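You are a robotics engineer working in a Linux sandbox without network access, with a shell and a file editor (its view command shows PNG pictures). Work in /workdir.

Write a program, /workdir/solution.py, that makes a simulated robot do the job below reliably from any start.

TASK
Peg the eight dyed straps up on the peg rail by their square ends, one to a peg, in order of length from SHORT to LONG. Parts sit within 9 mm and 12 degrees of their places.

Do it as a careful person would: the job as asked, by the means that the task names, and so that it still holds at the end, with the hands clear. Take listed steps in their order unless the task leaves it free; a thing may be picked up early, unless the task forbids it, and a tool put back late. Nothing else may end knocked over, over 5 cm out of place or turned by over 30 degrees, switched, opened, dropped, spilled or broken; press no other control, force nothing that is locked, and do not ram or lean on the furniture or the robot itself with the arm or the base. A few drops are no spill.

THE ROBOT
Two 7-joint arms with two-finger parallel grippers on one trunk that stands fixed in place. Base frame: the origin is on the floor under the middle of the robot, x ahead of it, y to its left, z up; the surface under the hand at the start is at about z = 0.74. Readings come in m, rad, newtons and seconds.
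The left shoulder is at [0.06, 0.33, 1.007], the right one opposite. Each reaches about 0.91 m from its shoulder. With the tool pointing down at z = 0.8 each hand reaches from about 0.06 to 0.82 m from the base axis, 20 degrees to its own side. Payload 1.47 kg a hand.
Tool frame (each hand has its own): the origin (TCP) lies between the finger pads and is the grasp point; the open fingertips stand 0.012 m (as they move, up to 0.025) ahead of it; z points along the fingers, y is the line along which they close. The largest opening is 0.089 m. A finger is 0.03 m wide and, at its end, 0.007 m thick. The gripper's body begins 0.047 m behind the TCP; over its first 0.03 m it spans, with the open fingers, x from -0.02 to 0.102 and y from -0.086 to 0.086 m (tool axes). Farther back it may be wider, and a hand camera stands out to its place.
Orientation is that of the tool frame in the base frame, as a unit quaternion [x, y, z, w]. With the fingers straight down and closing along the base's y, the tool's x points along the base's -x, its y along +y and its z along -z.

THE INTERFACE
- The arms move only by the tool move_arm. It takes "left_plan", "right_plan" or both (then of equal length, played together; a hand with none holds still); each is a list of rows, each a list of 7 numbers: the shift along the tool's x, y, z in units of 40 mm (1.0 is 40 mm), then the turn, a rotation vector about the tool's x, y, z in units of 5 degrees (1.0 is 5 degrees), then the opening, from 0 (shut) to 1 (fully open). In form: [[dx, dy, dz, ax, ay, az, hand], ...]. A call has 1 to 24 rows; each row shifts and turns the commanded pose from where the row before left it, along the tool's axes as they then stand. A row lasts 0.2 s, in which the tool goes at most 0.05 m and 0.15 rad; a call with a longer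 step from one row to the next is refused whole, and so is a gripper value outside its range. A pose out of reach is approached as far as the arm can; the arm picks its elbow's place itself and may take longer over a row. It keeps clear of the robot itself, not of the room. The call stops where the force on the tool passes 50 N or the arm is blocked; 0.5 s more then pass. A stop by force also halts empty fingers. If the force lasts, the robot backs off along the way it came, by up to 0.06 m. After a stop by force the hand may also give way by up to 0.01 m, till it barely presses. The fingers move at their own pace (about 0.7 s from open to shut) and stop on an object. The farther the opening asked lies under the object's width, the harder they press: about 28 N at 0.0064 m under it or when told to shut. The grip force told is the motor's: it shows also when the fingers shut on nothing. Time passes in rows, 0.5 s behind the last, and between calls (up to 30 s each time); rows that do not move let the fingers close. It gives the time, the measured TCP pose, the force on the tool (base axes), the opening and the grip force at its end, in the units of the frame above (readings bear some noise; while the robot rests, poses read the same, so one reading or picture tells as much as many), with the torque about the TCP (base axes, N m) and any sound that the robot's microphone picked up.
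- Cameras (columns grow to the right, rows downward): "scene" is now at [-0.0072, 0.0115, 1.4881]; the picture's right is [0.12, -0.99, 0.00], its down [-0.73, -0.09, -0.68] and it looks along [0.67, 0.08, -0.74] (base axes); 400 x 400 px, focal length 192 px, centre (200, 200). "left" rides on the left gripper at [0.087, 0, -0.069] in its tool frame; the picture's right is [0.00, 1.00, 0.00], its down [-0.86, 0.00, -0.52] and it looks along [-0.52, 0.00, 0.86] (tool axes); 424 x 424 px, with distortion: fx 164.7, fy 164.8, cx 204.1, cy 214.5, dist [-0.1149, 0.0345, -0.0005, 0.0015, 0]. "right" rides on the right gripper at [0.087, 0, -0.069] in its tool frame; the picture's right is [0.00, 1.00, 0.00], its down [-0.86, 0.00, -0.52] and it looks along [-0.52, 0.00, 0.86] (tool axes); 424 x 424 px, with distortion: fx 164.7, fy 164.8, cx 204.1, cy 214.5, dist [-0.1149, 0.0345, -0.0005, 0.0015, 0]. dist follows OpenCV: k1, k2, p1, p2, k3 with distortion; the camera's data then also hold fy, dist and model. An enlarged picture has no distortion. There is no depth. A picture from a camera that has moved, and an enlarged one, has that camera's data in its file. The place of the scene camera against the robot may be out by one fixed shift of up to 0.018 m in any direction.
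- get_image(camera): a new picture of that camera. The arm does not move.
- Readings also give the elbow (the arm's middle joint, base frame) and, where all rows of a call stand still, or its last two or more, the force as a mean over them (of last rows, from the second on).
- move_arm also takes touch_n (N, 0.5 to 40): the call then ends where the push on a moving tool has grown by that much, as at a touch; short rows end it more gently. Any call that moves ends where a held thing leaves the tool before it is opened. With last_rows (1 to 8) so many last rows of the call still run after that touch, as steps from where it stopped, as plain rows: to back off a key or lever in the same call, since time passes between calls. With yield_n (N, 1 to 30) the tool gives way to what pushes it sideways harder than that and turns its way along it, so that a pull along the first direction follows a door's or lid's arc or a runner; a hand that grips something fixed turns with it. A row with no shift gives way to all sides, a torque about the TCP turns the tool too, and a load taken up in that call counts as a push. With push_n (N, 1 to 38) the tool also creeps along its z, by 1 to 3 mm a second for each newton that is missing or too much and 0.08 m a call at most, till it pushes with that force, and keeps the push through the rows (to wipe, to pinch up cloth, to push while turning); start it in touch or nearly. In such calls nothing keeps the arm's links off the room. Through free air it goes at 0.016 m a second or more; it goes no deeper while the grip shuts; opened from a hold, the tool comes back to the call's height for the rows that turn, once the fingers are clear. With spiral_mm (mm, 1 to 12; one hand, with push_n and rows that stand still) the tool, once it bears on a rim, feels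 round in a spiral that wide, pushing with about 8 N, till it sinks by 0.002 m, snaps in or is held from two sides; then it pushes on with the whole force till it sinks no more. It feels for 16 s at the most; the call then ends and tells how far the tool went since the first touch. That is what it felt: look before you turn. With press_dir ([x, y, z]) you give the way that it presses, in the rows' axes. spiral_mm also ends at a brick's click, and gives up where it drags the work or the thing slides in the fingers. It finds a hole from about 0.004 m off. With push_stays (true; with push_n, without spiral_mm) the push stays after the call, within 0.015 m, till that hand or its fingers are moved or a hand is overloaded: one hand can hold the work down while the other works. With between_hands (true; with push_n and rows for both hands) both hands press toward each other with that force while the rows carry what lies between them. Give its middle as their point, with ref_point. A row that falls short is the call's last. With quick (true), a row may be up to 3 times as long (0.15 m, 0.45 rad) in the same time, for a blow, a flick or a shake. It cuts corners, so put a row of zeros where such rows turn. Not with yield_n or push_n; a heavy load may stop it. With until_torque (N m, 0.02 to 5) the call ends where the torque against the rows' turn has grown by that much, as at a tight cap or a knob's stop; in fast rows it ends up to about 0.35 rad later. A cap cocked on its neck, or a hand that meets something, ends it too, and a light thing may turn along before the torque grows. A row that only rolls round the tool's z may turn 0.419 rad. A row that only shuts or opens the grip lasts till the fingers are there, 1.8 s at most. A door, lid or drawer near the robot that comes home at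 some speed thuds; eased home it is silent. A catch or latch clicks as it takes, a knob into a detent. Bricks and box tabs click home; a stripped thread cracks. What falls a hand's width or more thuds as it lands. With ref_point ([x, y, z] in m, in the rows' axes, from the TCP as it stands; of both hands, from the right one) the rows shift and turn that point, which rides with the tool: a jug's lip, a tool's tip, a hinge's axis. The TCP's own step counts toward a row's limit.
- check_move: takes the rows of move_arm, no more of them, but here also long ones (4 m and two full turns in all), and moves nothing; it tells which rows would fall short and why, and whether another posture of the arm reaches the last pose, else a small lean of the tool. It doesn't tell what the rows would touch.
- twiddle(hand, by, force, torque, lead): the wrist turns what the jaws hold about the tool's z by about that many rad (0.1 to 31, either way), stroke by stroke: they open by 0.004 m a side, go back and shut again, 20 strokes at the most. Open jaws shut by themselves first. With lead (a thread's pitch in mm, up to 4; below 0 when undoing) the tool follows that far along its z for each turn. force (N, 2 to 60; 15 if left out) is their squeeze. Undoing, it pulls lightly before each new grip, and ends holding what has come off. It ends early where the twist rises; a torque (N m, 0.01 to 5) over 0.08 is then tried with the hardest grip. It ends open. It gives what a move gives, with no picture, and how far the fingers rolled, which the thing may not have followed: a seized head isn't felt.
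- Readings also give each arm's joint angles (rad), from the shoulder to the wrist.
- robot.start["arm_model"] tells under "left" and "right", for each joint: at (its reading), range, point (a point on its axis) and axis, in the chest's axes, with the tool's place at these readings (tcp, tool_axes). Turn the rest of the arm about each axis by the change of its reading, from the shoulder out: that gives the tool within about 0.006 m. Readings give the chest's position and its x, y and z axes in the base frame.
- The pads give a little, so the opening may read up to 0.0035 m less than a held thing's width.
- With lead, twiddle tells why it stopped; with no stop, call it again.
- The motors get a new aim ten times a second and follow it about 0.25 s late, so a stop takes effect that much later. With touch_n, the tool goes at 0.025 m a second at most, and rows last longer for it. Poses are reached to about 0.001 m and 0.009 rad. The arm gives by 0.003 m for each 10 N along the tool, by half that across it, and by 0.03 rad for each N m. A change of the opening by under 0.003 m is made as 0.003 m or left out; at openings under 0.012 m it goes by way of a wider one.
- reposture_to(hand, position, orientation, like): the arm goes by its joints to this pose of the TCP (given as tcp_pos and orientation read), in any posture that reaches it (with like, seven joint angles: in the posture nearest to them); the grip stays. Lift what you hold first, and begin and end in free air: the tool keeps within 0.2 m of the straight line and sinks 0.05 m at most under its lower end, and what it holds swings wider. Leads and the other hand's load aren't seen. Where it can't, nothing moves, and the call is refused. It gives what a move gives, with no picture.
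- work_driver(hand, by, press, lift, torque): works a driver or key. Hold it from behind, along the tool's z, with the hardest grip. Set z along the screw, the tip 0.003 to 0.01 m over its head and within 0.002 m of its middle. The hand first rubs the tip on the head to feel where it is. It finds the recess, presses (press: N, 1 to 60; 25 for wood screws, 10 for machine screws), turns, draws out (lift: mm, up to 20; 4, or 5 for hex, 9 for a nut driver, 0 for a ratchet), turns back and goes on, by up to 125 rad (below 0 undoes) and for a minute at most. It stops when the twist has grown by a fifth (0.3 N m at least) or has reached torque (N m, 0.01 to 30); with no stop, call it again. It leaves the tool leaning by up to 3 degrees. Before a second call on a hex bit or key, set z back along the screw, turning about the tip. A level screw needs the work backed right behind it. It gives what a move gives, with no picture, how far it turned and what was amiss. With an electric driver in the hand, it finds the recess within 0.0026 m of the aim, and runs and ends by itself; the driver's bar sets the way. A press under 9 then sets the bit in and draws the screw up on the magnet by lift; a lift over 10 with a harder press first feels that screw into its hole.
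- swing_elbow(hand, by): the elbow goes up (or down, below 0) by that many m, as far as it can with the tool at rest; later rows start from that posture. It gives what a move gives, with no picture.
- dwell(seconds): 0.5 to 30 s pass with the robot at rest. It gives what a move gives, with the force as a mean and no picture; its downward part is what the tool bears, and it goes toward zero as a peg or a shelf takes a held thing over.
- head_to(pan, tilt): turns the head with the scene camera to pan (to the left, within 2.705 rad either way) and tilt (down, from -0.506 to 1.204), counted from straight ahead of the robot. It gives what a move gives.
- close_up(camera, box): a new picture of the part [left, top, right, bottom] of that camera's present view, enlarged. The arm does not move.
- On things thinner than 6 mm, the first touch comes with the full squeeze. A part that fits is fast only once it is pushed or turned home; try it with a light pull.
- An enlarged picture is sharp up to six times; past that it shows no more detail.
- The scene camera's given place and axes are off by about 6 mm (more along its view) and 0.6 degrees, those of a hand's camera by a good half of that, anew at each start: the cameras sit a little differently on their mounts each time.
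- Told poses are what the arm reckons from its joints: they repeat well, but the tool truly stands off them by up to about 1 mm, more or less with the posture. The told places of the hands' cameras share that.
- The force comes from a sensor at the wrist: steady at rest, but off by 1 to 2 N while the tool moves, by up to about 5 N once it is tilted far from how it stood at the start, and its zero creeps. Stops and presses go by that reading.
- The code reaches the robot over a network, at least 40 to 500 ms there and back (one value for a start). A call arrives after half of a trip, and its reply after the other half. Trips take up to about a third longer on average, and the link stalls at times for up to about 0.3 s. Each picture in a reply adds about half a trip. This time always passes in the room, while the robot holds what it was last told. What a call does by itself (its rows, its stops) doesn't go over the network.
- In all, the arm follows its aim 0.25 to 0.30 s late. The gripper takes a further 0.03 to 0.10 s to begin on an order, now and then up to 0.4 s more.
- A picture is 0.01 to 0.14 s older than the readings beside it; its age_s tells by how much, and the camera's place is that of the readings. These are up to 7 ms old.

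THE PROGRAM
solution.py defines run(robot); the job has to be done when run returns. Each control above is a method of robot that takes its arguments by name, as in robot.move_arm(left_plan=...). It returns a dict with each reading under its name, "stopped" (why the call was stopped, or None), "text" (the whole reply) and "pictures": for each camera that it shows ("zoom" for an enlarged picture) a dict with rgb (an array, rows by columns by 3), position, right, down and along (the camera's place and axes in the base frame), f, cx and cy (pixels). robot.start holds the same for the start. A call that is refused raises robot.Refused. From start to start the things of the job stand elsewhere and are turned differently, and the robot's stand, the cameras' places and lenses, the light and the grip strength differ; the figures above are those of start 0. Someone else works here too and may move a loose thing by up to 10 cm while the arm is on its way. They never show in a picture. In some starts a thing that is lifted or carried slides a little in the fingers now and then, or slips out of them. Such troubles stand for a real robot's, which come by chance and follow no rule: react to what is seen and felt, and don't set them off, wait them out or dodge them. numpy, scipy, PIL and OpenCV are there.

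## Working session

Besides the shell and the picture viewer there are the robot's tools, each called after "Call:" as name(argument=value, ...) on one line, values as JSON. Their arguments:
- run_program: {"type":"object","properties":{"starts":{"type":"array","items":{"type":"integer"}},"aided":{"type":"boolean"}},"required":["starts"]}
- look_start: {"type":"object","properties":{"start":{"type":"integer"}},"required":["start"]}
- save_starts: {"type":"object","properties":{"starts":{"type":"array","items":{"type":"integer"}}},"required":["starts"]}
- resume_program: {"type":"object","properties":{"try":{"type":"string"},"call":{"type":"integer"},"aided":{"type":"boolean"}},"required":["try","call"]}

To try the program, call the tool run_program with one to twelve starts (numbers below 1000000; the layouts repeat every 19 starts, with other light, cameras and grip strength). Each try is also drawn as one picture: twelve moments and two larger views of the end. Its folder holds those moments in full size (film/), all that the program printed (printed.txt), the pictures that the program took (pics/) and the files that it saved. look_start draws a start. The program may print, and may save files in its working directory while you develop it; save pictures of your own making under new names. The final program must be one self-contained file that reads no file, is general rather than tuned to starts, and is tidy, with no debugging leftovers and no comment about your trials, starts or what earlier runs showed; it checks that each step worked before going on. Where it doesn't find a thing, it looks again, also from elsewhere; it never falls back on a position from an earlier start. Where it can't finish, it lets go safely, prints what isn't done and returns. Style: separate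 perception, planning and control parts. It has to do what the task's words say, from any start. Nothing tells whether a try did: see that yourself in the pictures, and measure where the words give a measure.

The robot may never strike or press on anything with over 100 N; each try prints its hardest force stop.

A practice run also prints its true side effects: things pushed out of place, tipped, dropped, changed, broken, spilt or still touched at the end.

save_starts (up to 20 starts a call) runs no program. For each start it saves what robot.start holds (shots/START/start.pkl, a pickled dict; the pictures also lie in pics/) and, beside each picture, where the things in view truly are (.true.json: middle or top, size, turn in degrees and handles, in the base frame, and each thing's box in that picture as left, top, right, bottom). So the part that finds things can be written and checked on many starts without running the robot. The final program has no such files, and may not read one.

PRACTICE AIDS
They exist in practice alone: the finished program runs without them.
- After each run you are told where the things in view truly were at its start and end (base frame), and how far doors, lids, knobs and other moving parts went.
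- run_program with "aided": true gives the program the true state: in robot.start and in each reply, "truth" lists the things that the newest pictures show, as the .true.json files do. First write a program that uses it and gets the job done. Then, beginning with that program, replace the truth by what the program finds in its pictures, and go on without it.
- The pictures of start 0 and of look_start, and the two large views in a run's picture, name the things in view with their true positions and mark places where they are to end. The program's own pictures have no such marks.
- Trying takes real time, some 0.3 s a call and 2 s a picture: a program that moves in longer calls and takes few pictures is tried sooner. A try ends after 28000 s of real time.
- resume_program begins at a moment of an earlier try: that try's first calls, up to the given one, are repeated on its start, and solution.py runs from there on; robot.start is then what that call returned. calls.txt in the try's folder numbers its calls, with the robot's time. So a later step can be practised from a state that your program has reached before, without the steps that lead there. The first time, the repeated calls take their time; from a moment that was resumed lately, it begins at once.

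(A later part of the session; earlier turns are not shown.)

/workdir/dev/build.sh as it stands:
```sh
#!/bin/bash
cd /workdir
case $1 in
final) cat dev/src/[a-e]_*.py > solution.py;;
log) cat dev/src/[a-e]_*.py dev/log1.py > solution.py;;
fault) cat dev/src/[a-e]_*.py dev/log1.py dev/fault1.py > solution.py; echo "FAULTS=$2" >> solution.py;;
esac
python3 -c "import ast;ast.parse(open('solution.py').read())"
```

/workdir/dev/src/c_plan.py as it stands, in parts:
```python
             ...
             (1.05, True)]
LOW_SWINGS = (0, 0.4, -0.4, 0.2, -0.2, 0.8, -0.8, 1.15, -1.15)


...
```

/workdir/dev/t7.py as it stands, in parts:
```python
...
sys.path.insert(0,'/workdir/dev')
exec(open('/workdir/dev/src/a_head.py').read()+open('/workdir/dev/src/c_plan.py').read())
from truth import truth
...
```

```bash
cd /workdir && python3 - <<'E'
p='dev/src/c_plan.py'
s=open(p).read()
a="LOW_SWINGS = (0, 0.4, -0.4, 0.2, -0.2, 0.8, -0.8, 1.15, -1.15)\n"
assert a in s
s=s.replace(a,"LOW_SWINGS = (0, 0.4, -0.4, 0.2, -0.2, 0.8, -0.8, 1.15, -1.15)    # of such a hand, to the sides\n")
open(p,'w').write(s)
E
dev/build.sh final; python3 dev/lint.py; awk 'length>100' solution.py; mkdir -p dev/bak/v6 && cp dev/src/*.py dev/bak/v6/ && cp solution.py dev/bak/v6/final_solution.txt; ls dev/bak/v6; md5sum solution.py
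```

```text
unused run 1552
undefined set()
spacing 46 'y\n\n'
1560 lines 'r pegs, from SHORT to LONG.")\n'
a_head.py
b_see.py
c_plan.py
d_ctl.py
e_job.py
final_solution.txt
d78a32db718a0ac20215f105c815fb65  solution.py
```

Call:
run_program(starts=[147345,637382,302534,936447,171993,386124,100210,336972,383697,800221,248250,749300])

```text
start 147345: the program ran to its end; ended at 460 s after 343 calls; force stops 0; side effects: none; picture: runs/048_start147345/film.png
truly, at the start (base frame, m): black dyed short strap middle [0.577, -0.024, 0.759], turned -97.0 degrees; brown dyed short strap middle [0.604, 0.183, 0.759], turned -97.0 degrees; black dyed short strap middle [0.564, -0.127, 0.759], turned -97.0 degrees; beige dyed short strap middle [0.591, 0.08, 0.759], turned -97.0 degrees; brown dyed short strap middle [0.61, 0.234, 0.759], turned -97.0 degrees; black dyed short strap middle [0.571, -0.075, 0.759], turned -97.0 degrees; red dyed short strap middle [0.597, 0.131, 0.759], turned -97.0 degrees; black dyed short strap middle [0.584, 0.028, 0.759], turned -97.0 degrees; seventh rail peg jaw middle [0.725, -0.1, 1.022], turned to -0.0 degrees (shut 0.0, open 27.0); eighth rail peg jaw middle [0.725, -0.16, 1.022], turned to -0.0 degrees (shut 0.0, open 27.0); sixth rail peg jaw middle [0.725, -0.04, 1.022], turned to -0.0 degrees (shut 0.0, open 27.0); third rail peg jaw middle [0.725, 0.14, 1.022], turned to -0.0 degrees (shut 0.0, open 27.0); second rail peg jaw middle [0.725, 0.2, 1.022], turned to -0.0 degrees (shut 0.0, open 27.0); fifth rail peg jaw middle [0.725, 0.02, 1.022], turned to -0.0 degrees (shut 0.0, open 27.0); fourth rail peg jaw middle [0.725, 0.08, 1.022], turned to -0.0 degrees (shut 0.0, open 27.0); first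 rail peg jaw middle [0.725, 0.26, 1.022], turned to -0.0 degrees (shut 0.0, open 27.0)
truly, at the end (base frame, m): black dyed short strap middle [0.729, 0.26, 0.956], turned -90.0 degrees; brown dyed short strap middle [0.729, 0.2, 0.949], turned -90.0 degrees; black dyed short strap middle [0.729, 0.14, 0.941], turned -90.0 degrees; beige dyed short strap middle [0.729, 0.08, 0.933], turned -90.0 degrees; brown dyed short strap middle [0.729, 0.021, 0.927], turned -90.0 degrees; black dyed short strap middle [0.729, -0.04, 0.919], turned -90.0 degrees; red dyed short strap middle [0.729, -0.1, 0.912], turned -90.0 degrees; black dyed short strap middle [0.729, -0.16, 0.904], turned -90.0 degrees; first rail peg jaw middle [0.725, 0.26, 1.022], turned to 5.4 degrees (shut 0.0, open 27.0); second rail peg jaw middle [0.725, 0.2, 1.022], turned to 4.8 degrees (shut 0.0, open 27.0); eighth rail peg jaw middle [0.725, -0.16, 1.022], turned to 4.9 degrees (shut 0.0, open 27.0)
truly, parts that move: seventh rail peg jaw turns from 0 (shut) to 27 (open) degrees: -0 at the start, -0 to 20.9 on the way, 5.4 at the end; eighth rail peg jaw turns from 0 (shut) to 27 (open) degrees: -0 at the start, -0 to 18.4 on the way, 4.9 at the end; sixth rail peg jaw turns from 0 (shut) to 27 (open) degrees: -0 at the start, -0 to 21.5 on the way, 5.4 at the end; third rail peg jaw turns from 0 (shut) to 27 (open) degrees: -0 at the start, -0 to 17.9 on the way, 4.8 at the end; second rail peg jaw turns from 0 (shut) to 27 (open) degrees: -0 at the start, -0 to 18.1 on the way, 4.8 at the end; fifth rail peg jaw turns from 0 (shut) to 27 (open) degrees: -0 at the start, -0 to 19.4 on the way, 5.2 at the end; fourth rail peg jaw turns from 0 (shut) to 27 (open) degrees: -0 at the start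, -0 to 21.4 on the way, 5.3 at the end; first rail peg jaw turns from 0 (shut) to 27 (open) degrees: -0 at the start, -0 to 19.7 on the way, 5.4 at the end
All straps hang in their pegs, from SHORT to LONG.

start 637382: the program ran to its end; ended at 436 s after 344 calls; force stops 0; side effects: none; picture: runs/048_start637382/film.png
truly, at the start (base frame, m): black dyed short strap middle [0.608, -0.033, 0.759], turned -86.0 degrees; brown dyed short strap middle [0.593, 0.174, 0.759], turned -86.0 degrees; black dyed short strap middle [0.615, -0.137, 0.759], turned -86.0 degrees; beige dyed short strap middle [0.6, 0.07, 0.759], turned -86.0 degrees; brown dyed short strap middle [0.589, 0.226, 0.759], turned -86.0 degrees; black dyed short strap middle [0.611, -0.085, 0.759], turned -86.0 degrees; red dyed short strap middle [0.597, 0.122, 0.759], turned -86.0 degrees; black dyed short strap middle [0.604, 0.018, 0.759], turned -86.0 degrees; eighth rail peg jaw middle [0.725, -0.16, 1.022], turned to -0.0 degrees (shut 0.0, open 27.0); seventh rail peg jaw middle [0.725, -0.1, 1.022], turned to -0.0 degrees (shut 0.0, open 27.0); sixth rail peg jaw middle [0.725, -0.04, 1.022], turned to -0.0 degrees (shut 0.0, open 27.0); fifth rail peg jaw middle [0.725, 0.02, 1.022], turned to -0.0 degrees (shut 0.0, open 27.0); second rail peg jaw middle [0.725, 0.2, 1.022], turned to -0.0 degrees (shut 0.0, open 27.0); third rail peg jaw middle [0.725, 0.14, 1.022], turned to -0.0 degrees (shut 0.0, open 27.0); first rail peg jaw middle [0.725, 0.26, 1.022], turned to -0.0 degrees (shut 0.0, open 27.0); fourth rail peg jaw middle [0.725, 0.08, 1.022], turned to -0.0 degrees (shut 0.0, open 27.0)
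truly, at the end (base frame, m): black dyed short strap middle [0.729, 0.259, 0.958], turned -90.0 degrees; brown dyed short strap middle [0.729, 0.199, 0.949], turned -90.0 degrees; black dyed short strap middle [0.729, 0.138, 0.944], turned -90.0 degrees; beige dyed short strap middle [0.729, 0.079, 0.935], turned -90.0 degrees; brown dyed short strap middle [0.729, 0.02, 0.928], turned -90.0 degrees; black dyed short strap middle [0.729, -0.04, 0.92], turned -90.0 degrees; red dyed short strap middle [0.729, -0.1, 0.912], turned -90.0 degrees; black dyed short strap middle [0.729, -0.16, 0.904], turned -90.0 degrees; first rail peg jaw middle [0.725, 0.26, 1.023], turned to 6.5 degrees (shut 0.0, open 27.0); second rail peg jaw middle [0.725, 0.2, 1.022], turned to 5.2 degrees (shut 0.0, open 27.0); eighth rail peg jaw middle [0.725, -0.16, 1.022], turned to 5.1 degrees (shut 0.0, open 27.0)
truly, parts that move: eighth rail peg jaw turns from 0 (shut) to 27 (open) degrees: -0 at the start, -0 to 20.1 on the way, 5.1 at the end; seventh rail peg jaw turns from 0 (shut) to 27 (open) degrees: -0 at the start, -0 to 20.8 on the way, 5.4 at the end; sixth rail peg jaw turns from 0 (shut) to 27 (open) degrees: -0 at the start, -0 to 20.6 on the way, 5.3 at the end; fifth rail peg jaw turns from 0 (shut) to 27 (open) degrees: -0 at the start, -0 to 21.8 on the way, 5.5 at the end; second rail peg jaw turns from 0 (shut) to 27 (open) degrees: -0 at the start, -0 to 21.3 on the way, 5.2 at the end; third rail peg jaw turns from 0 (shut) to 27 (open) degrees: -0 at the start, -0 to 21.1 on the way, 5.4 at the end; first rail peg jaw turns from 0 (shut) to 27 (open) degrees: -0 at the start, -0 to 18.2 on the way, 6.5 at the end; fourth rail peg jaw turns from 0 (shut) to 27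 (open) degrees: -0 at the start, -0 to 22 on the way, 5.5 at the end
All straps hang in their pegs, from SHORT to LONG.

start 302534: the program ran to its end; ended at 452 s after 341 calls; force stops 0; side effects: none; picture: runs/048_start302534/film.png
truly, at the start (base frame, m): black dyed short strap middle [0.482, -0.072, 0.759], turned -89.0 degrees; brown dyed short strap middle [0.478, 0.136, 0.759], turned -89.0 degrees; black dyed short strap middle [0.484, -0.176, 0.759], turned -89.0 degrees; beige dyed short strap middle [0.48, 0.032, 0.759], turned -89.0 degrees; brown dyed short strap middle [0.477, 0.188, 0.759], turned -89.0 degrees; black dyed short strap middle [0.483, -0.124, 0.759], turned -89.0 degrees; red dyed short strap middle [0.479, 0.084, 0.759], turned -89.0 degrees; black dyed short strap middle [0.481, -0.02, 0.759], turned -89.0 degrees; seventh rail peg jaw middle [0.625, -0.15, 1.022], turned to -0.0 degrees (shut 0.0, open 27.0); sixth rail peg jaw middle [0.625, -0.09, 1.022], turned to -0.0 degrees (shut 0.0, open 27.0); eighth rail peg jaw middle [0.625, -0.21, 1.022], turned to -0.0 degrees (shut 0.0, open 27.0); second rail peg jaw middle [0.625, 0.15, 1.022], turned to -0.0 degrees (shut 0.0, open 27.0); third rail peg jaw middle [0.625, 0.09, 1.022], turned to -0.0 degrees (shut 0.0, open 27.0); fifth rail peg jaw middle [0.625, -0.03, 1.022], turned to -0.0 degrees (shut 0.0, open 27.0); first rail peg jaw middle [0.625, 0.21, 1.022], turned to -0.0 degrees (shut 0.0, open 27.0); fourth rail peg jaw middle [0.625, 0.03, 1.022], turned to -0.0 degrees (shut 0.0, open 27.0)
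truly, at the end (base frame, m): black dyed short strap middle [0.629, 0.21, 0.957], turned -90.0 degrees; brown dyed short strap middle [0.629, 0.15, 0.95], turned -90.0 degrees; black dyed short strap middle [0.629, 0.09, 0.941], turned -90.0 degrees; beige dyed short strap middle [0.629, 0.03, 0.934], turned -90.0 degrees; brown dyed short strap middle [0.629, -0.03, 0.927], turned -90.0 degrees; black dyed short strap middle [0.629, -0.091, 0.918], turned -90.0 degrees; red dyed short strap middle [0.629, -0.151, 0.912], turned -90.0 degrees; black dyed short strap middle [0.629, -0.211, 0.904], turned -90.0 degrees; eighth rail peg jaw middle [0.625, -0.21, 1.022], turned to 4.8 degrees (shut 0.0, open 27.0); first rail peg jaw middle [0.625, 0.21, 1.022], turned to 4.8 degrees (shut 0.0, open 27.0); seventh rail peg jaw middle [0.625, -0.15, 1.022], turned to 5.4 degrees (shut 0.0, open 27.0); second rail peg jaw middle [0.625, 0.15, 1.022], turned to 5.3 degrees (shut 0.0, open 27.0); sixth rail peg jaw middle [0.625, -0.09, 1.022], turned to 5.0 degrees (shut 0.0, open 27.0); third rail peg jaw middle [0.625, 0.09, 1.022], turned to 5.0 degrees (shut 0.0, open 27.0); fourth rail peg jaw middle [0.625, 0.03, 1.022], turned to 5.3 degrees (shut 0.0, open 27.0); fifth rail peg jaw middle [0.625, -0.03, 1.022], turned to 5.2 degrees (shut 0.0, open 27.0)
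truly, parts that move: seventh rail peg jaw turns from 0 (shut) to 27 (open) degrees: -0 at the start, -0 to 21.8 on the way, 5.4 at the end; sixth rail peg jaw turns from 0 (shut) to 27 (open) degrees: -0 at the start, -0 to 18.5 on the way, 5 at the end; eighth rail peg jaw turns from 0 (shut) to 27 (open) degrees: -0 at the start, -0 to 18.3 on the way, 4.8 at the end; second rail peg jaw turns from 0 (shut) to 27 (open) degrees: -0 at the start, -0 to 21.3 on the way, 5.3 at the end; third rail peg jaw turns from 0 (shut) to 27 (open) degrees: -0 at the start, -0 to 18.9 on the way, 5 at the end; fifth rail peg jaw turns from 0 (shut) to 27 (open) degrees: -0 at the start, -0 to 18.8 on the way, 5.2 at the end; first rail peg jaw turns from 0 (shut) to 27 (open) degrees: -0 at the start, -0 to 17.5 on the way, 4.8 at the end; fourth rail peg jaw turns from 0 (shut) to 27 (open) degrees: -0 at the start, -0 to 20.4 on the way, 5.3 at the end
All straps hang in their pegs, from SHORT to LONG.

start 936447: the program ran to its end; ended at 450 s after 344 calls; force stops 0; side effects: none; picture: runs/048_start936447/film.png
truly, at the start (base frame, m): black dyed short strap middle [0.622, -0.02, 0.759], turned -92.0 degrees; brown dyed short strap middle [0.628, 0.188, 0.759], turned -92.0 degrees; black dyed short strap middle [0.619, -0.124, 0.759], turned -92.0 degrees; beige dyed short strap middle [0.625, 0.084, 0.759], turned -92.0 degrees; brown dyed short strap middle [0.63, 0.24, 0.759], turned -92.0 degrees; black dyed short strap middle [0.62, -0.072, 0.759], turned -92.0 degrees; red dyed short strap middle [0.626, 0.136, 0.759], turned -92.0 degrees; black dyed short strap middle [0.623, 0.032, 0.759], turned -92.0 degrees; seventh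 rail peg jaw middle [0.725, -0.1, 1.022], turned to -0.0 degrees (shut 0.0, open 27.0); sixth rail peg jaw middle [0.725, -0.04, 1.022], turned to -0.0 degrees (shut 0.0, open 27.0); eighth rail peg jaw middle [0.725, -0.16, 1.022], turned to -0.0 degrees (shut 0.0, open 27.0); second rail peg jaw middle [0.725, 0.2, 1.022], turned to -0.0 degrees (shut 0.0, open 27.0); third rail peg jaw middle [0.725, 0.14, 1.022], turned to -0.0 degrees (shut 0.0, open 27.0); fifth rail peg jaw middle [0.725, 0.02, 1.022], turned to -0.0 degrees (shut 0.0, open 27.0); first rail peg jaw middle [0.725, 0.26, 1.022], turned to -0.0 degrees (shut 0.0, open 27.0); fourth rail peg jaw middle [0.725, 0.08, 1.022], turned to -0.0 degrees (shut 0.0, open 27.0)
truly, at the end (base frame, m): black dyed short strap middle [0.729, 0.259, 0.956], turned -90.0 degrees; brown dyed short strap middle [0.729, 0.2, 0.951], turned -90.0 degrees; black dyed short strap middle [0.729, 0.14, 0.942], turned -90.0 degrees; beige dyed short strap middle [0.729, 0.08, 0.935], turned -90.0 degrees; brown dyed short strap middle [0.729, 0.02, 0.927], turned -90.0 degrees; black dyed short strap middle [0.729, -0.041, 0.919], turned -90.0 degrees; red dyed short strap middle [0.729, -0.1, 0.912], turned -90.0 degrees; black dyed short strap middle [0.729, -0.161, 0.904], turned -90.0 degrees; first rail peg jaw middle [0.725, 0.26, 1.022], turned to 4.7 degrees (shut 0.0, open 27.0); second rail peg jaw middle [0.725, 0.2, 1.022], turned to 5.1 degrees (shut 0.0, open 27.0); eighth rail peg jaw middle [0.725, -0.16, 1.022], turned to 4.7 degrees (shut 0.0, open 27.0)
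truly, parts that move: seventh rail peg jaw turns from 0 (shut) to 27 (open) degrees: -0 at the start, -0 to 18.6 on the way, 5.1 at the end; sixth rail peg jaw turns from 0 (shut) to 27 (open) degrees: -0 at the start, -0 to 20.4 on the way, 5.4 at the end; eighth rail peg jaw turns from 0 (shut) to 27 (open) degrees: -0 at the start, -0 to 17.9 on the way, 4.7 at the end; second rail peg jaw turns from 0 (shut) to 27 (open) degrees: -0 at the start, -0 to 20 on the way, 5.1 at the end; third rail peg jaw turns from 0 (shut) to 27 (open) degrees: -0 at the start, -0 to 22 on the way, 5.3 at the end; fifth rail peg jaw turns from 0 (shut) to 27 (open) degrees: -0 at the start, -0 to 20.8 on the way, 5.5 at the end; first rail peg jaw turns from 0 (shut) to 27 (open) degrees: -0 at the start, -0 to 14.9 on the way, 4.7 at the end; fourth rail peg jaw turns from 0 (shut) to 27 (open) degrees: -0 at the start, -0 to 16.7 on the way, 4.7 at the end
All straps hang in their pegs, from SHORT to LONG.

start 171993: the program ran to its end; ended at 445 s after 341 calls; force stops 0; side effects: none; picture: runs/048_start171993/film.png
truly, at the start (base frame, m): black dyed short strap middle [0.606, -0.037, 0.759], turned -90.0 degrees; brown dyed short strap middle [0.607, 0.171, 0.759], turned -90.0 degrees; black dyed short strap middle [0.605, -0.141, 0.759], turned -90.0 degrees; beige dyed short strap middle [0.606, 0.067, 0.759], turned -90.0 degrees; brown dyed short strap middle [0.607, 0.223, 0.759], turned -90.0 degrees; black dyed short strap middle [0.605, -0.089, 0.759], turned -90.0 degrees; red dyed short strap middle [0.607, 0.119, 0.759], turned -90.0 degrees; black dyed short strap middle [0.606, 0.015, 0.759], turned -90.0 degrees; third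 rail peg jaw middle [0.725, 0.14, 1.022], turned to -0.0 degrees (shut 0.0, open 27.0); second rail peg jaw middle [0.725, 0.2, 1.022], turned to -0.0 degrees (shut 0.0, open 27.0); seventh rail peg jaw middle [0.725, -0.1, 1.022], turned to -0.0 degrees (shut 0.0, open 27.0); fourth rail peg jaw middle [0.725, 0.08, 1.022], turned to -0.0 degrees (shut 0.0, open 27.0); sixth rail peg jaw middle [0.725, -0.04, 1.022], turned to -0.0 degrees (shut 0.0, open 27.0); eighth rail peg jaw middle [0.725, -0.16, 1.022], turned to -0.0 degrees (shut 0.0, open 27.0); first rail peg jaw middle [0.725, 0.26, 1.022], turned to -0.0 degrees (shut 0.0, open 27.0); fifth rail peg jaw middle [0.725, 0.02, 1.022], turned to -0.0 degrees (shut 0.0, open 27.0)
truly, at the end (base frame, m): black dyed short strap middle [0.729, 0.26, 0.956], turned -90.0 degrees; brown dyed short strap middle [0.729, 0.199, 0.949], turned -90.0 degrees; black dyed short strap middle [0.729, 0.14, 0.94], turned -90.0 degrees; beige dyed short strap middle [0.729, 0.079, 0.932], turned -90.0 degrees; brown dyed short strap middle [0.729, 0.02, 0.927], turned -90.0 degrees; black dyed short strap middle [0.729, -0.04, 0.918], turned -90.0 degrees; red dyed short strap middle [0.729, -0.101, 0.912], turned -90.0 degrees; black dyed short strap middle [0.729, -0.161, 0.903], turned -90.0 degrees; first rail peg jaw middle [0.725, 0.26, 1.022], turned to 5.3 degrees (shut 0.0, open 27.0); second rail peg jaw middle [0.725, 0.2, 1.022], turned to 5.4 degrees (shut 0.0, open 27.0); eighth rail peg jaw middle [0.725, -0.16, 1.022], turned to 5.0 degrees (shut 0.0, open 27.0)
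truly, parts that move: third rail peg jaw turns from 0 (shut) to 27 (open) degrees: -0 at the start, -0 to 19.7 on the way, 5 at the end; second rail peg jaw turns from 0 (shut) to 27 (open) degrees: -0 at the start, -0 to 22.1 on the way, 5.4 at the end; seventh rail peg jaw turns from 0 (shut) to 27 (open) degrees: -0 at the start, -0 to 18.1 on the way, 4.9 at the end; fourth rail peg jaw turns from 0 (shut) to 27 (open) degrees: -0 at the start, -0 to 21.3 on the way, 5.4 at the end; sixth rail peg jaw turns from 0 (shut) to 27 (open) degrees: -0 at the start, -0 to 20.5 on the way, 5.4 at the end; eighth rail peg jaw turns from 0 (shut) to 27 (open) degrees: -0 at the start, -0 to 19.1 on the way, 5 at the end; first rail peg jaw turns from 0 (shut) to 27 (open) degrees: -0 at the start, -0 to 18.9 on the way, 5.3 at the end; fifth rail peg jaw turns from 0 (shut) to 27 (open) degrees: -0 at the start, -0 to 18.7 on the way, 5.1 at the end
All straps hang in their pegs, from SHORT to LONG.

start 386124: the program ran to its end; ended at 456 s after 345 calls; force stops 0; side effects: none; picture: runs/048_start386124/film.png
truly, at the start (base frame, m): black dyed short strap middle [0.431, -0.03, 0.759], turned -101.0 degrees; brown dyed short strap middle [0.471, 0.174, 0.759], turned -101.0 degrees; black dyed short strap middle [0.41, -0.132, 0.759], turned -101.0 degrees; beige dyed short strap middle [0.451, 0.072, 0.759], turned -101.0 degrees; brown dyed short strap middle [0.481, 0.225, 0.759], turned -101.0 degrees; black dyed short strap middle [0.42, -0.081, 0.759], turned -101.0 degrees; red dyed short strap middle [0.461, 0.123, 0.759], turned -101.0 degrees; black dyed short strap middle [0.441, 0.021, 0.759], turned -101.0 degrees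; second rail peg jaw middle [0.625, 0.2, 1.022], turned to -0.0 degrees (shut 0.0, open 27.0); first rail peg jaw middle [0.625, 0.26, 1.022], turned to -0.0 degrees (shut 0.0, open 27.0); third rail peg jaw middle [0.625, 0.14, 1.022], turned to -0.0 degrees (shut 0.0, open 27.0); fourth rail peg jaw middle [0.625, 0.08, 1.022], turned to -0.0 degrees (shut 0.0, open 27.0); fifth rail peg jaw middle [0.625, 0.02, 1.022], turned to -0.0 degrees (shut 0.0, open 27.0); seventh rail peg jaw middle [0.625, -0.1, 1.022], turned to -0.0 degrees (shut 0.0, open 27.0); sixth rail peg jaw middle [0.625, -0.04, 1.022], turned to -0.0 degrees (shut 0.0, open 27.0); eighth rail peg jaw middle [0.625, -0.16, 1.022], turned to -0.0 degrees (shut 0.0, open 27.0)
truly, at the end (base frame, m): black dyed short strap middle [0.629, 0.26, 0.955], turned -90.0 degrees; brown dyed short strap middle [0.629, 0.2, 0.95], turned -90.0 degrees; black dyed short strap middle [0.629, 0.14, 0.942], turned -90.0 degrees; beige dyed short strap middle [0.629, 0.08, 0.935], turned -90.0 degrees; brown dyed short strap middle [0.629, 0.02, 0.927], turned -90.0 degrees; black dyed short strap middle [0.629, -0.04, 0.919], turned -90.0 degrees; red dyed short strap middle [0.629, -0.1, 0.912], turned -90.0 degrees; black dyed short strap middle [0.629, -0.16, 0.904], turned -90.0 degrees; first rail peg jaw middle [0.625, 0.26, 1.022], turned to 5.2 degrees (shut 0.0, open 27.0); second rail peg jaw middle [0.625, 0.2, 1.022], turned to 4.8 degrees (shut 0.0, open 27.0); eighth rail peg jaw middle [0.625, -0.16, 1.022], turned to 5.2 degrees (shut 0.0, open 27.0); third rail peg jaw middle [0.625, 0.14, 1.022], turned to 4.9 degrees (shut 0.0, open 27.0); seventh rail peg jaw middle [0.625, -0.1, 1.022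], turned to 5.2 degrees (shut 0.0, open 27.0); fourth rail peg jaw middle [0.625, 0.08, 1.022], turned to 5.0 degrees (shut 0.0, open 27.0); sixth rail peg jaw middle [0.625, -0.04, 1.022], turned to 5.5 degrees (shut 0.0, open 27.0); fifth rail peg jaw middle [0.625, 0.02, 1.022], turned to 5.5 degrees (shut 0.0, open 27.0)
truly, parts that move: second rail peg jaw turns from 0 (shut) to 27 (open) degrees: -0 at the start, -0 to 18.1 on the way, 4.8 at the end; first rail peg jaw turns from 0 (shut) to 27 (open) degrees: -0 at the start, -0 to 19.5 on the way, 5.2 at the end; third rail peg jaw turns from 0 (shut) to 27 (open) degrees: -0 at the start, -0 to 18.6 on the way, 4.9 at the end; fourth rail peg jaw turns from 0 (shut) to 27 (open) degrees: -0 at the start, -0 to 18.5 on the way, 5 at the end; fifth rail peg jaw turns from 0 (shut) to 27 (open) degrees: -0 at the start, -0 to 21.9 on the way, 5.5 at the end; seventh rail peg jaw turns from 0 (shut) to 27 (open) degrees: -0 at the start, -0 to 20.5 on the way, 5.2 at the end; sixth rail peg jaw turns from 0 (shut) to 27 (open) degrees: -0 at the start, -0 to 22.5 on the way, 5.5 at the end; eighth rail peg jaw turns from 0 (shut) to 27 (open) degrees: -0 at the start, -0 to 20.3 on the way, 5.2 at the end
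All straps hang in their pegs, from SHORT to LONG.

start 100210: the program ran to its end; ended at 443 s after 341 calls; force stops 0; side effects: none; picture: runs/048_start100210/film.png
truly, at the start (base frame, m): black dyed short strap middle [0.515, -0.124, 0.759], turned -88.0 degrees; brown dyed short strap middle [0.508, 0.084, 0.759], turned -88.0 degrees; black dyed short strap middle [0.518, -0.227, 0.759], turned -88.0 degrees; beige dyed short strap middle [0.511, -0.02, 0.759], turned -88.0 degrees; brown dyed short strap middle [0.506, 0.136, 0.759], turned -88.0 degrees; black dyed short strap middle [0.516, -0.176, 0.759], turned -88.0 degrees; red dyed short strap middle [0.509, 0.032, 0.759], turned -88.0 degrees; black dyed short strap middle [0.513, -0.072, 0.759], turned -88.0 degrees; second rail peg jaw middle [0.575, 0.1, 1.022], turned to -0.0 degrees (shut 0.0, open 27.0); first rail peg jaw middle [0.575, 0.16, 1.022], turned to -0.0 degrees (shut 0.0, open 27.0); third rail peg jaw middle [0.575, 0.04, 1.022], turned to -0.0 degrees (shut 0.0, open 27.0); seventh rail peg jaw middle [0.575, -0.2, 1.022], turned to -0.0 degrees (shut 0.0, open 27.0); fourth rail peg jaw middle [0.575, -0.02, 1.022], turned to -0.0 degrees (shut 0.0, open 27.0); sixth rail peg jaw middle [0.575, -0.14, 1.022], turned to -0.0 degrees (shut 0.0, open 27.0); eighth rail peg jaw middle [0.575, -0.26, 1.022], turned to -0.0 degrees (shut 0.0, open 27.0); fifth rail peg jaw middle [0.575, -0.08, 1.022], turned to -0.0 degrees (shut 0.0, open 27.0)
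truly, at the end (base frame, m): black dyed short strap middle [0.579, 0.161, 0.955], turned -90.0 degrees; brown dyed short strap middle [0.579, 0.1, 0.947], turned -90.0 degrees; black dyed short strap middle [0.579, 0.04, 0.941], turned -90.0 degrees; beige dyed short strap middle [0.579, -0.02, 0.935], turned -90.0 degrees; brown dyed short strap middle [0.579, -0.08, 0.927], turned -90.0 degrees; black dyed short strap middle [0.579, -0.139, 0.919], turned -90.0 degrees; red dyed short strap middle [0.579, -0.199, 0.912], turned -90.0 degrees; black dyed short strap middle [0.579, -0.26, 0.902], turned -90.0 degrees; eighth rail peg jaw middle [0.575, -0.26, 1.022], turned to 4.8 degrees (shut 0.0, open 27.0); seventh rail peg jaw middle [0.575, -0.2, 1.022], turned to 4.8 degrees (shut 0.0, open 27.0); first rail peg jaw middle [0.575, 0.16, 1.022], turned to 5.3 degrees (shut 0.0, open 27.0); sixth rail peg jaw middle [0.575, -0.14, 1.022], turned to 5.4 degrees (shut 0.0, open 27.0); second rail peg jaw middle [0.575, 0.1, 1.022], turned to 5.4 degrees (shut 0.0, open 27.0); fifth rail peg jaw middle [0.575, -0.08, 1.022], turned to 4.8 degrees (shut 0.0, open 27.0); third rail peg jaw middle [0.574, 0.04, 1.023], turned to 6.5 degrees (shut 0.0, open 27.0); fourth rail peg jaw middle [0.575, -0.02, 1.022], turned to 4.8 degrees (shut 0.0, open 27.0)
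truly, parts that move: second rail peg jaw turns from 0 (shut) to 27 (open) degrees: -0 at the start, -0 to 21.2 on the way, 5.4 at the end; first rail peg jaw turns from 0 (shut) to 27 (open) degrees: -0 at the start, -0 to 21.1 on the way, 5.3 at the end; third rail peg jaw turns from 0 (shut) to 27 (open) degrees: -0 at the start, -0 to 18.9 on the way, 6.5 at the end; seventh rail peg jaw turns from 0 (shut) to 27 (open) degrees: -0 at the start, -0 to 18.5 on the way, 4.8 at the end; fourth rail peg jaw turns from 0 (shut) to 27 (open) degrees: -0 at the start, -0 to 18.4 on the way, 4.8 at the end; sixth rail peg jaw turns from 0 (shut) to 27 (open) degrees: -0 at the start, -0 to 22 on the way, 5.4 at the end; eighth rail peg jaw turns from 0 (shut) to 27 (open) degrees: -0 at the start, -0 to 17.9 on the way, 4.8 at the end; fifth rail peg jaw turns from 0 (shut) to 27 (open) degrees: -0 at the start, -0 to 14.6 on the way, 4.8 at the end
All straps hang in their pegs, from SHORT to LONG.

start 336972: the program ran to its end; ended at 435 s after 342 calls; force stops 0; side effects: none; picture: runs/048_start336972/film.png
truly, at the start (base frame, m): black dyed short strap middle [0.536, -0.065, 0.759], turned -100.0 degrees; brown dyed short strap middle [0.573, 0.139, 0.759], turned -100.0 degrees; black dyed short strap middle [0.517, -0.168, 0.759], turned -100.0 degrees; beige dyed short strap middle [0.554, 0.037, 0.759], turned -100.0 degrees; brown dyed short strap middle [0.582, 0.19, 0.759], turned -100.0 degrees; black dyed short strap middle [0.527, -0.117, 0.759], turned -100.0 degrees; red dyed short strap middle [0.564, 0.088, 0.759], turned -100.0 degrees; black dyed short strap middle [0.545, -0.014, 0.759], turned -100.0 degrees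; first rail peg jaw middle [0.675, 0.21, 1.022], turned to -0.0 degrees (shut 0.0, open 27.0); second rail peg jaw middle [0.675, 0.15, 1.022], turned to -0.0 degrees (shut 0.0, open 27.0); third rail peg jaw middle [0.675, 0.09, 1.022], turned to -0.0 degrees (shut 0.0, open 27.0); seventh rail peg jaw middle [0.675, -0.15, 1.022], turned to -0.0 degrees (shut 0.0, open 27.0); eighth rail peg jaw middle [0.675, -0.21, 1.022], turned to -0.0 degrees (shut 0.0, open 27.0); sixth rail peg jaw middle [0.675, -0.09, 1.022], turned to -0.0 degrees (shut 0.0, open 27.0); fifth rail peg jaw middle [0.675, -0.03, 1.022], turned to -0.0 degrees (shut 0.0, open 27.0)
truly, at the end (base frame, m): black dyed short strap middle [0.679, 0.21, 0.958], turned -90.0 degrees; brown dyed short strap middle [0.679, 0.149, 0.95], turned -90.0 degrees; black dyed short strap middle [0.679, 0.089, 0.942], turned -90.0 degrees; beige dyed short strap middle [0.679, 0.029, 0.936], turned -90.0 degrees; brown dyed short strap middle [0.679, -0.031, 0.928], turned -90.0 degrees; black dyed short strap middle [0.679, -0.09, 0.919], turned -90.0 degrees; red dyed short strap middle [0.679, -0.15, 0.913], turned -90.0 degrees; black dyed short strap middle [0.679, -0.21, 0.904], turned -90.0 degrees; first rail peg jaw middle [0.675, 0.21, 1.022], turned to 5.1 degrees (shut 0.0, open 27.0); eighth rail peg jaw middle [0.675, -0.21, 1.022], turned to 5.2 degrees (shut 0.0, open 27.0); second rail peg jaw middle [0.675, 0.15, 1.022], turned to 5.1 degrees (shut 0.0, open 27.0); seventh rail peg jaw middle [0.675, -0.15, 1.022], turned to 4.9 degrees (shut 0.0, open 27.0); third rail peg jaw middle [0.675, 0.09, 1.022], turned to 5.2 degrees (shut 0.0, open 27.0); sixth rail peg jaw middle [0.675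, -0.09, 1.022], turned to 4.9 degrees (shut 0.0, open 27.0)
truly, parts that move: first rail peg jaw turns from 0 (shut) to 27 (open) degrees: -0 at the start, -0 to 19.9 on the way, 5.1 at the end; second rail peg jaw turns from 0 (shut) to 27 (open) degrees: -0 at the start, -0 to 20.8 on the way, 5.1 at the end; third rail peg jaw turns from 0 (shut) to 27 (open) degrees: -0 at the start, -0 to 20.1 on the way, 5.2 at the end; seventh rail peg jaw turns from 0 (shut) to 27 (open) degrees: -0 at the start, -0 to 18.7 on the way, 4.9 at the end; eighth rail peg jaw turns from 0 (shut) to 27 (open) degrees: -0 at the start, -0 to 21 on the way, 5.2 at the end; sixth rail peg jaw turns from 0 (shut) to 27 (open) degrees: -0 at the start, -0 to 17.9 on the way, 4.9 at the end; fifth rail peg jaw turns from 0 (shut) to 27 (open) degrees: -0 at the start, -0 to 20.6 on the way, 5.4 at the end; fourth rail peg jaw turns from 0 (shut) to 27 (open) degrees: -0 at the start, -0 to 18.9 on the way, 5.1 at the end
All straps hang in their pegs, from SHORT to LONG.

start 383697: the program ran to its end; ended at 968 s after 562 calls; force stops 0; side effects: none; picture: runs/048_start383697/film.png
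truly, at the start (base frame, m): black dyed short strap middle [0.586, -0.022, 0.759], turned -97.0 degrees; brown dyed short strap middle [0.611, 0.184, 0.759], turned -97.0 degrees; black dyed short strap middle [0.574, -0.126, 0.759], turned -97.0 degrees; beige dyed short strap middle [0.598, 0.081, 0.759], turned -97.0 degrees; brown dyed short strap middle [0.617, 0.236, 0.759], turned -97.0 degrees; black dyed short strap middle [0.58, -0.074, 0.759], turned -97.0 degrees; red dyed short strap middle [0.604, 0.133, 0.759], turned -97.0 degrees; black dyed short strap middle [0.592, 0.029, 0.759], turned -97.0 degrees; third rail peg jaw middle [0.775, 0.14, 1.022], turned to -0.0 degrees (shut 0.0, open 27.0); second rail peg jaw middle [0.775, 0.2, 1.022], turned to -0.0 degrees (shut 0.0, open 27.0); fourth rail peg jaw middle [0.775, 0.08, 1.022], turned to -0.0 degrees (shut 0.0, open 27.0); eighth rail peg jaw middle [0.775, -0.16, 1.022], turned to -0.0 degrees (shut 0.0, open 27.0); seventh rail peg jaw middle [0.775, -0.1, 1.022], turned to -0.0 degrees (shut 0.0, open 27.0); first rail peg jaw middle [0.775, 0.26, 1.022], turned to -0.0 degrees (shut 0.0, open 27.0)
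truly, at the end (base frame, m): black dyed short strap middle [0.779, 0.259, 0.957], turned -90.0 degrees; brown dyed short strap middle [0.779, 0.2, 0.949], turned -90.0 degrees; black dyed short strap middle [0.779, 0.139, 0.94], turned -90.0 degrees; beige dyed short strap middle [0.779, 0.08, 0.932], turned -90.0 degrees; brown dyed short strap middle [0.779, 0.019, 0.927], turned -90.0 degrees; black dyed short strap middle [0.779, -0.041, 0.919], turned -90.0 degrees; red dyed short strap middle [0.779, -0.1, 0.912], turned -90.0 degrees; black dyed short strap middle [0.779, -0.16, 0.905], turned -90.0 degrees
truly, parts that move: third rail peg jaw turns from 0 (shut) to 27 (open) degrees: -0 at the start, -0 to 20.8 on the way, 5.2 at the end; second rail peg jaw turns from 0 (shut) to 27 (open) degrees: -0 at the start, -0 to 15.1 on the way, 6.5 at the end; fourth rail peg jaw turns from 0 (shut) to 27 (open) degrees: -0 at the start, -0 to 20.9 on the way, 5.4 at the end; eighth rail peg jaw turns from 0 (shut) to 27 (open) degrees: -0 at the start, -0 to 19.9 on the way, 5.1 at the end; seventh rail peg jaw turns from 0 (shut) to 27 (open) degrees: -0 at the start, -0 to 20.9 on the way, 5.4 at the end; first rail peg jaw turns from 0 (shut) to 27 (open) degrees: -0 at the start, -0 to 15.3 on the way, 4.8 at the end; fifth rail peg jaw turns from 0 (shut) to 27 (open) degrees: -0 at the start, -0 to 15.7 on the way, 4.7 at the end; sixth rail peg jaw turns from 0 (shut) to 27 (open) degrees: -0 at the start, -0 to 19.5 on the way, 5.2 at the end
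Peg 1: the peg does not hold the strap; looking again.
Peg 5: the strap slipped from the fingers; looking again.
Peg 6: the peg does not hold the strap; looking again.
Peg 7: the peg does not hold the strap; looking again.
All straps hang in their pegs, from SHORT to LONG.

start 800221: the program ran to its end; ended at 510 s after 341 calls; force stops 0; side effects: none; picture: runs/048_start800221/film.png
truly, at the start (base frame, m): black dyed short strap middle [0.597, -0.08, 0.759], turned -74.0 degrees; brown dyed short strap middle [0.54, 0.12, 0.759], turned -74.0 degrees; black dyed short strap middle [0.626, -0.18, 0.759], turned -74.0 degrees; beige dyed short strap middle [0.568, 0.02, 0.759], turned -74.0 degrees; brown dyed short strap middle [0.526, 0.17, 0.759], turned -74.0 degrees; black dyed short strap middle [0.611, -0.13, 0.759], turned -74.0 degrees; red dyed short strap middle [0.554, 0.07, 0.759], turned -74.0 degrees; black dyed short strap middle [0.583, -0.03, 0.759], turned -74.0 degrees; seventh rail peg jaw middle [0.675, -0.15, 1.022], turned to -0.0 degrees (shut 0.0, open 27.0); sixth rail peg jaw middle [0.675, -0.09, 1.022], turned to -0.0 degrees (shut 0.0, open 27.0); second rail peg jaw middle [0.675, 0.15, 1.022], turned to -0.0 degrees (shut 0.0, open 27.0); third rail peg jaw middle [0.675, 0.09, 1.022], turned to -0.0 degrees (shut 0.0, open 27.0); eighth rail peg jaw middle [0.675, -0.21, 1.022], turned to -0.0 degrees (shut 0.0, open 27.0); first rail peg jaw middle [0.675, 0.21, 1.022], turned to -0.0 degrees (shut 0.0, open 27.0); fifth rail peg jaw middle [0.675, -0.03, 1.022], turned to -0.0 degrees (shut 0.0, open 27.0); fourth rail peg jaw middle [0.675, 0.03, 1.022], turned to -0.0 degrees (shut 0.0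, open 27.0)
truly, at the end (base frame, m): black dyed short strap middle [0.679, 0.209, 0.956], turned -90.0 degrees; brown dyed short strap middle [0.679, 0.15, 0.949], turned -90.0 degrees; black dyed short strap middle [0.679, 0.09, 0.944], turned -90.0 degrees; beige dyed short strap middle [0.679, 0.03, 0.934], turned -90.0 degrees; brown dyed short strap middle [0.679, -0.031, 0.927], turned -90.0 degrees; black dyed short strap middle [0.679, -0.09, 0.92], turned -90.0 degrees; red dyed short strap middle [0.679, -0.15, 0.913], turned -90.0 degrees; black dyed short strap middle [0.679, -0.21, 0.905], turned -90.0 degrees; eighth rail peg jaw middle [0.675, -0.21, 1.022], turned to 4.7 degrees (shut 0.0, open 27.0); first rail peg jaw middle [0.675, 0.21, 1.022], turned to 5.0 degrees (shut 0.0, open 27.0); seventh rail peg jaw middle [0.675, -0.15, 1.022], turned to 5.0 degrees (shut 0.0, open 27.0); second rail peg jaw middle [0.675, 0.15, 1.022], turned to 4.8 degrees (shut 0.0, open 27.0); third rail peg jaw middle [0.675, 0.09, 1.023], turned to 6.5 degrees (shut 0.0, open 27.0); sixth rail peg jaw middle [0.675, -0.09, 1.022], turned to 4.9 degrees (shut 0.0, open 27.0)
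truly, parts that move: seventh rail peg jaw turns from 0 (shut) to 27 (open) degrees: -0 at the start, -0 to 19.1 on the way, 5 at the end; sixth rail peg jaw turns from 0 (shut) to 27 (open) degrees: -0 at the start, -0 to 17.7 on the way, 4.9 at the end; second rail peg jaw turns from 0 (shut) to 27 (open) degrees: -0 at the start, -0 to 18.7 on the way, 4.8 at the end; third rail peg jaw turns from 0 (shut) to 27 (open) degrees: -0 at the start, -0 to 18.6 on the way, 6.5 at the end; eighth rail peg jaw turns from 0 (shut) to 27 (open) degrees: -0 at the start, -0 to 17.7 on the way, 4.7 at the end; first rail peg jaw turns from 0 (shut) to 27 (open) degrees: -0 at the start, -0 to 19.3 on the way, 5 at the end; fifth rail peg jaw turns from 0 (shut) to 27 (open) degrees: -0 at the start, -0 to 17.1 on the way, 4.9 at the end; fourth rail peg jaw turns from 0 (shut) to 27 (open) degrees: -0 at the start, -0 to 17.3 on the way, 4.9 at the end
All straps hang in their pegs, from SHORT to LONG.

start 248250: the program ran to its end; ended at 754 s after 429 calls; force stops 0; side effects: none; picture: runs/048_start248250/film.png
truly, at the start (base frame, m): black dyed short strap middle [0.559, -0.026, 0.759], turned -99.0 degrees; brown dyed short strap middle [0.593, 0.179, 0.759], turned -99.0 degrees; black dyed short strap middle [0.542, -0.129, 0.759], turned -99.0 degrees; beige dyed short strap middle [0.576, 0.077, 0.759], turned -99.0 degrees; brown dyed short strap middle [0.602, 0.231, 0.759], turned -99.0 degrees; black dyed short strap middle [0.551, -0.077, 0.759], turned -99.0 degrees; red dyed short strap middle [0.585, 0.128, 0.759], turned -99.0 degrees; black dyed short strap middle [0.568, 0.025, 0.759], turned -99.0 degrees; second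 rail peg jaw middle [0.775, 0.2, 1.022], turned to -0.0 degrees (shut 0.0, open 27.0)
truly, at the end (base frame, m): black dyed short strap middle [0.779, 0.262, 0.955], turned -90.0 degrees; brown dyed short strap middle [0.779, 0.201, 0.947], turned -90.0 degrees; black dyed short strap middle [0.779, 0.14, 0.943], turned -90.0 degrees; beige dyed short strap middle [0.779, 0.081, 0.935], turned -90.0 degrees; brown dyed short strap middle [0.779, 0.022, 0.925], turned -90.0 degrees; black dyed short strap middle [0.779, -0.039, 0.92], turned -90.0 degrees; red dyed short strap middle [0.779, -0.098, 0.909], turned -90.0 degrees; black dyed short strap middle [0.779, -0.159, 0.901], turned -90.0 degrees
truly, parts that move: second rail peg jaw turns from 0 (shut) to 27 (open) degrees: -0 at the start, -0 to 18.5 on the way, 5.2 at the end; first rail peg jaw turns from 0 (shut) to 27 (open) degrees: -0 at the start, -0 to 15.9 on the way, 5.4 at the end; third rail peg jaw turns from 0 (shut) to 27 (open) degrees: -0 at the start, -0 to 18.1 on the way, 4.8 at the end; fourth rail peg jaw turns from 0 (shut) to 27 (open) degrees: -0 at the start, -0 to 20.3 on the way, 5.1 at the end; fifth rail peg jaw turns from 0 (shut) to 27 (open) degrees: -0 at the start, -0 to 17.4 on the way, 5.2 at the end; sixth rail peg jaw turns from 0 (shut) to 27 (open) degrees: -0 at the start, -0 to 18.1 on the way, 5.1 at the end; seventh rail peg jaw turns from 0 (shut) to 27 (open) degrees: -0 at the start, -0 to 18 on the way, 4.9 at the end; eighth rail peg jaw turns from 0 (shut) to 27 (open) degrees: -0 at the start, -0 to 18 on the way, 4.8 at the end
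Peg 3: the strap slipped from the fingers; looking again.
All straps hang in their pegs, from SHORT to LONG.

start 749300: the program ran to its end; ended at 475 s after 376 calls; force stops 0; side effects: none; picture: runs/048_start749300/film.png
truly, at the start (base frame, m): black dyed short strap middle [0.482, -0.072, 0.759], turned -89.0 degrees; brown dyed short strap middle [0.478, 0.136, 0.759], turned -89.0 degrees; black dyed short strap middle [0.484, -0.176, 0.759], turned -89.0 degrees; beige dyed short strap middle [0.48, 0.032, 0.759], turned -89.0 degrees; brown dyed short strap middle [0.477, 0.188, 0.759], turned -89.0 degrees; black dyed short strap middle [0.483, -0.124, 0.759], turned -89.0 degrees; red dyed short strap middle [0.479, 0.084, 0.759], turned -89.0 degrees; black dyed short strap middle [0.481, -0.02, 0.759], turned -89.0 degrees; second rail peg jaw middle [0.625, 0.15, 1.022], turned to -0.0 degrees (shut 0.0, open 27.0); seventh rail peg jaw middle [0.625, -0.15, 1.022], turned to -0.0 degrees (shut 0.0, open 27.0); sixth rail peg jaw middle [0.625, -0.09, 1.022], turned to -0.0 degrees (shut 0.0, open 27.0); first rail peg jaw middle [0.625, 0.21, 1.022], turned to -0.0 degrees (shut 0.0, open 27.0); third rail peg jaw middle [0.625, 0.09, 1.022], turned to -0.0 degrees (shut 0.0, open 27.0); eighth rail peg jaw middle [0.625, -0.21, 1.022], turned to -0.0 degrees (shut 0.0, open 27.0); fifth rail peg jaw middle [0.625, -0.03, 1.022], turned to -0.0 degrees (shut 0.0, open 27.0); fourth rail peg jaw middle [0.625, 0.03, 1.022], turned to -0.0 degrees (shut 0.0, open 27.0)
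truly, at the end (base frame, m): black dyed short strap middle [0.629, 0.209, 0.955], turned -90.0 degrees; brown dyed short strap middle [0.629, 0.149, 0.948], turned -90.0 degrees; black dyed short strap middle [0.629, 0.088, 0.94], turned -90.0 degrees; beige dyed short strap middle [0.629, 0.028, 0.932], turned -90.0 degrees; brown dyed short strap middle [0.629, -0.031, 0.925], turned -90.0 degrees; black dyed short strap middle [0.629, -0.09, 0.919], turned -90.0 degrees; red dyed short strap middle [0.629, -0.15, 0.911], turned -90.0 degrees; black dyed short strap middle [0.629, -0.21, 0.903], turned -90.0 degrees; first rail peg jaw middle [0.625, 0.21, 1.022], turned to 5.2 degrees (shut 0.0, open 27.0); eighth rail peg jaw middle [0.625, -0.21, 1.022], turned to 4.8 degrees (shut 0.0, open 27.0); second rail peg jaw middle [0.625, 0.15, 1.022], turned to 5.2 degrees (shut 0.0, open 27.0); seventh rail peg jaw middle [0.625, -0.15, 1.022], turned to 5.3 degrees (shut 0.0, open 27.0); third rail peg jaw middle [0.625, 0.09, 1.022], turned to 4.7 degrees (shut 0.0, open 27.0); sixth rail peg jaw middle [0.625, -0.09, 1.022], turned to 4.9 degrees (shut 0.0, open 27.0); fourth rail peg jaw middle [0.625, 0.03, 1.022], turned to 4.8 degrees (shut 0.0, open 27.0); fifth rail peg jaw middle [0.625, -0.03, 1.022], turned to 5.0 degrees (shut 0.0, open 27.0)
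truly, parts that move: second rail peg jaw turns from 0 (shut) to 27 (open) degrees: -0 at the start, -0 to 21.4 on the way, 5.2 at the end; seventh rail peg jaw turns from 0 (shut) to 27 (open) degrees: -0 at the start, -0 to 20.9 on the way, 5.3 at the end; sixth rail peg jaw turns from 0 (shut) to 27 (open) degrees: -0 at the start, -0 to 18.9 on the way, 4.9 at the end; first rail peg jaw turns from 0 (shut) to 27 (open) degrees: -0 at the start, -0 to 21.5 on the way, 5.2 at the end; third rail peg jaw turns from 0 (shut) to 27 (open) degrees: -0 at the start, -0 to 17.5 on the way, 4.7 at the end; eighth rail peg jaw turns from 0 (shut) to 27 (open) degrees: -0 at the start, -0 to 18.1 on the way, 4.8 at the end; fifth rail peg jaw turns from 0 (shut) to 27 (open) degrees: -0 at the start, -0 to 17.8 on the way, 5 at the end; fourth rail peg jaw turns from 0 (shut) to 27 (open) degrees: -0 at the start, -0 to 17.7 on the way, 4.8 at the end
Peg 8: the strap slid too far in the fingers; looking again.
All straps hang in their pegs, from SHORT to LONG.
```

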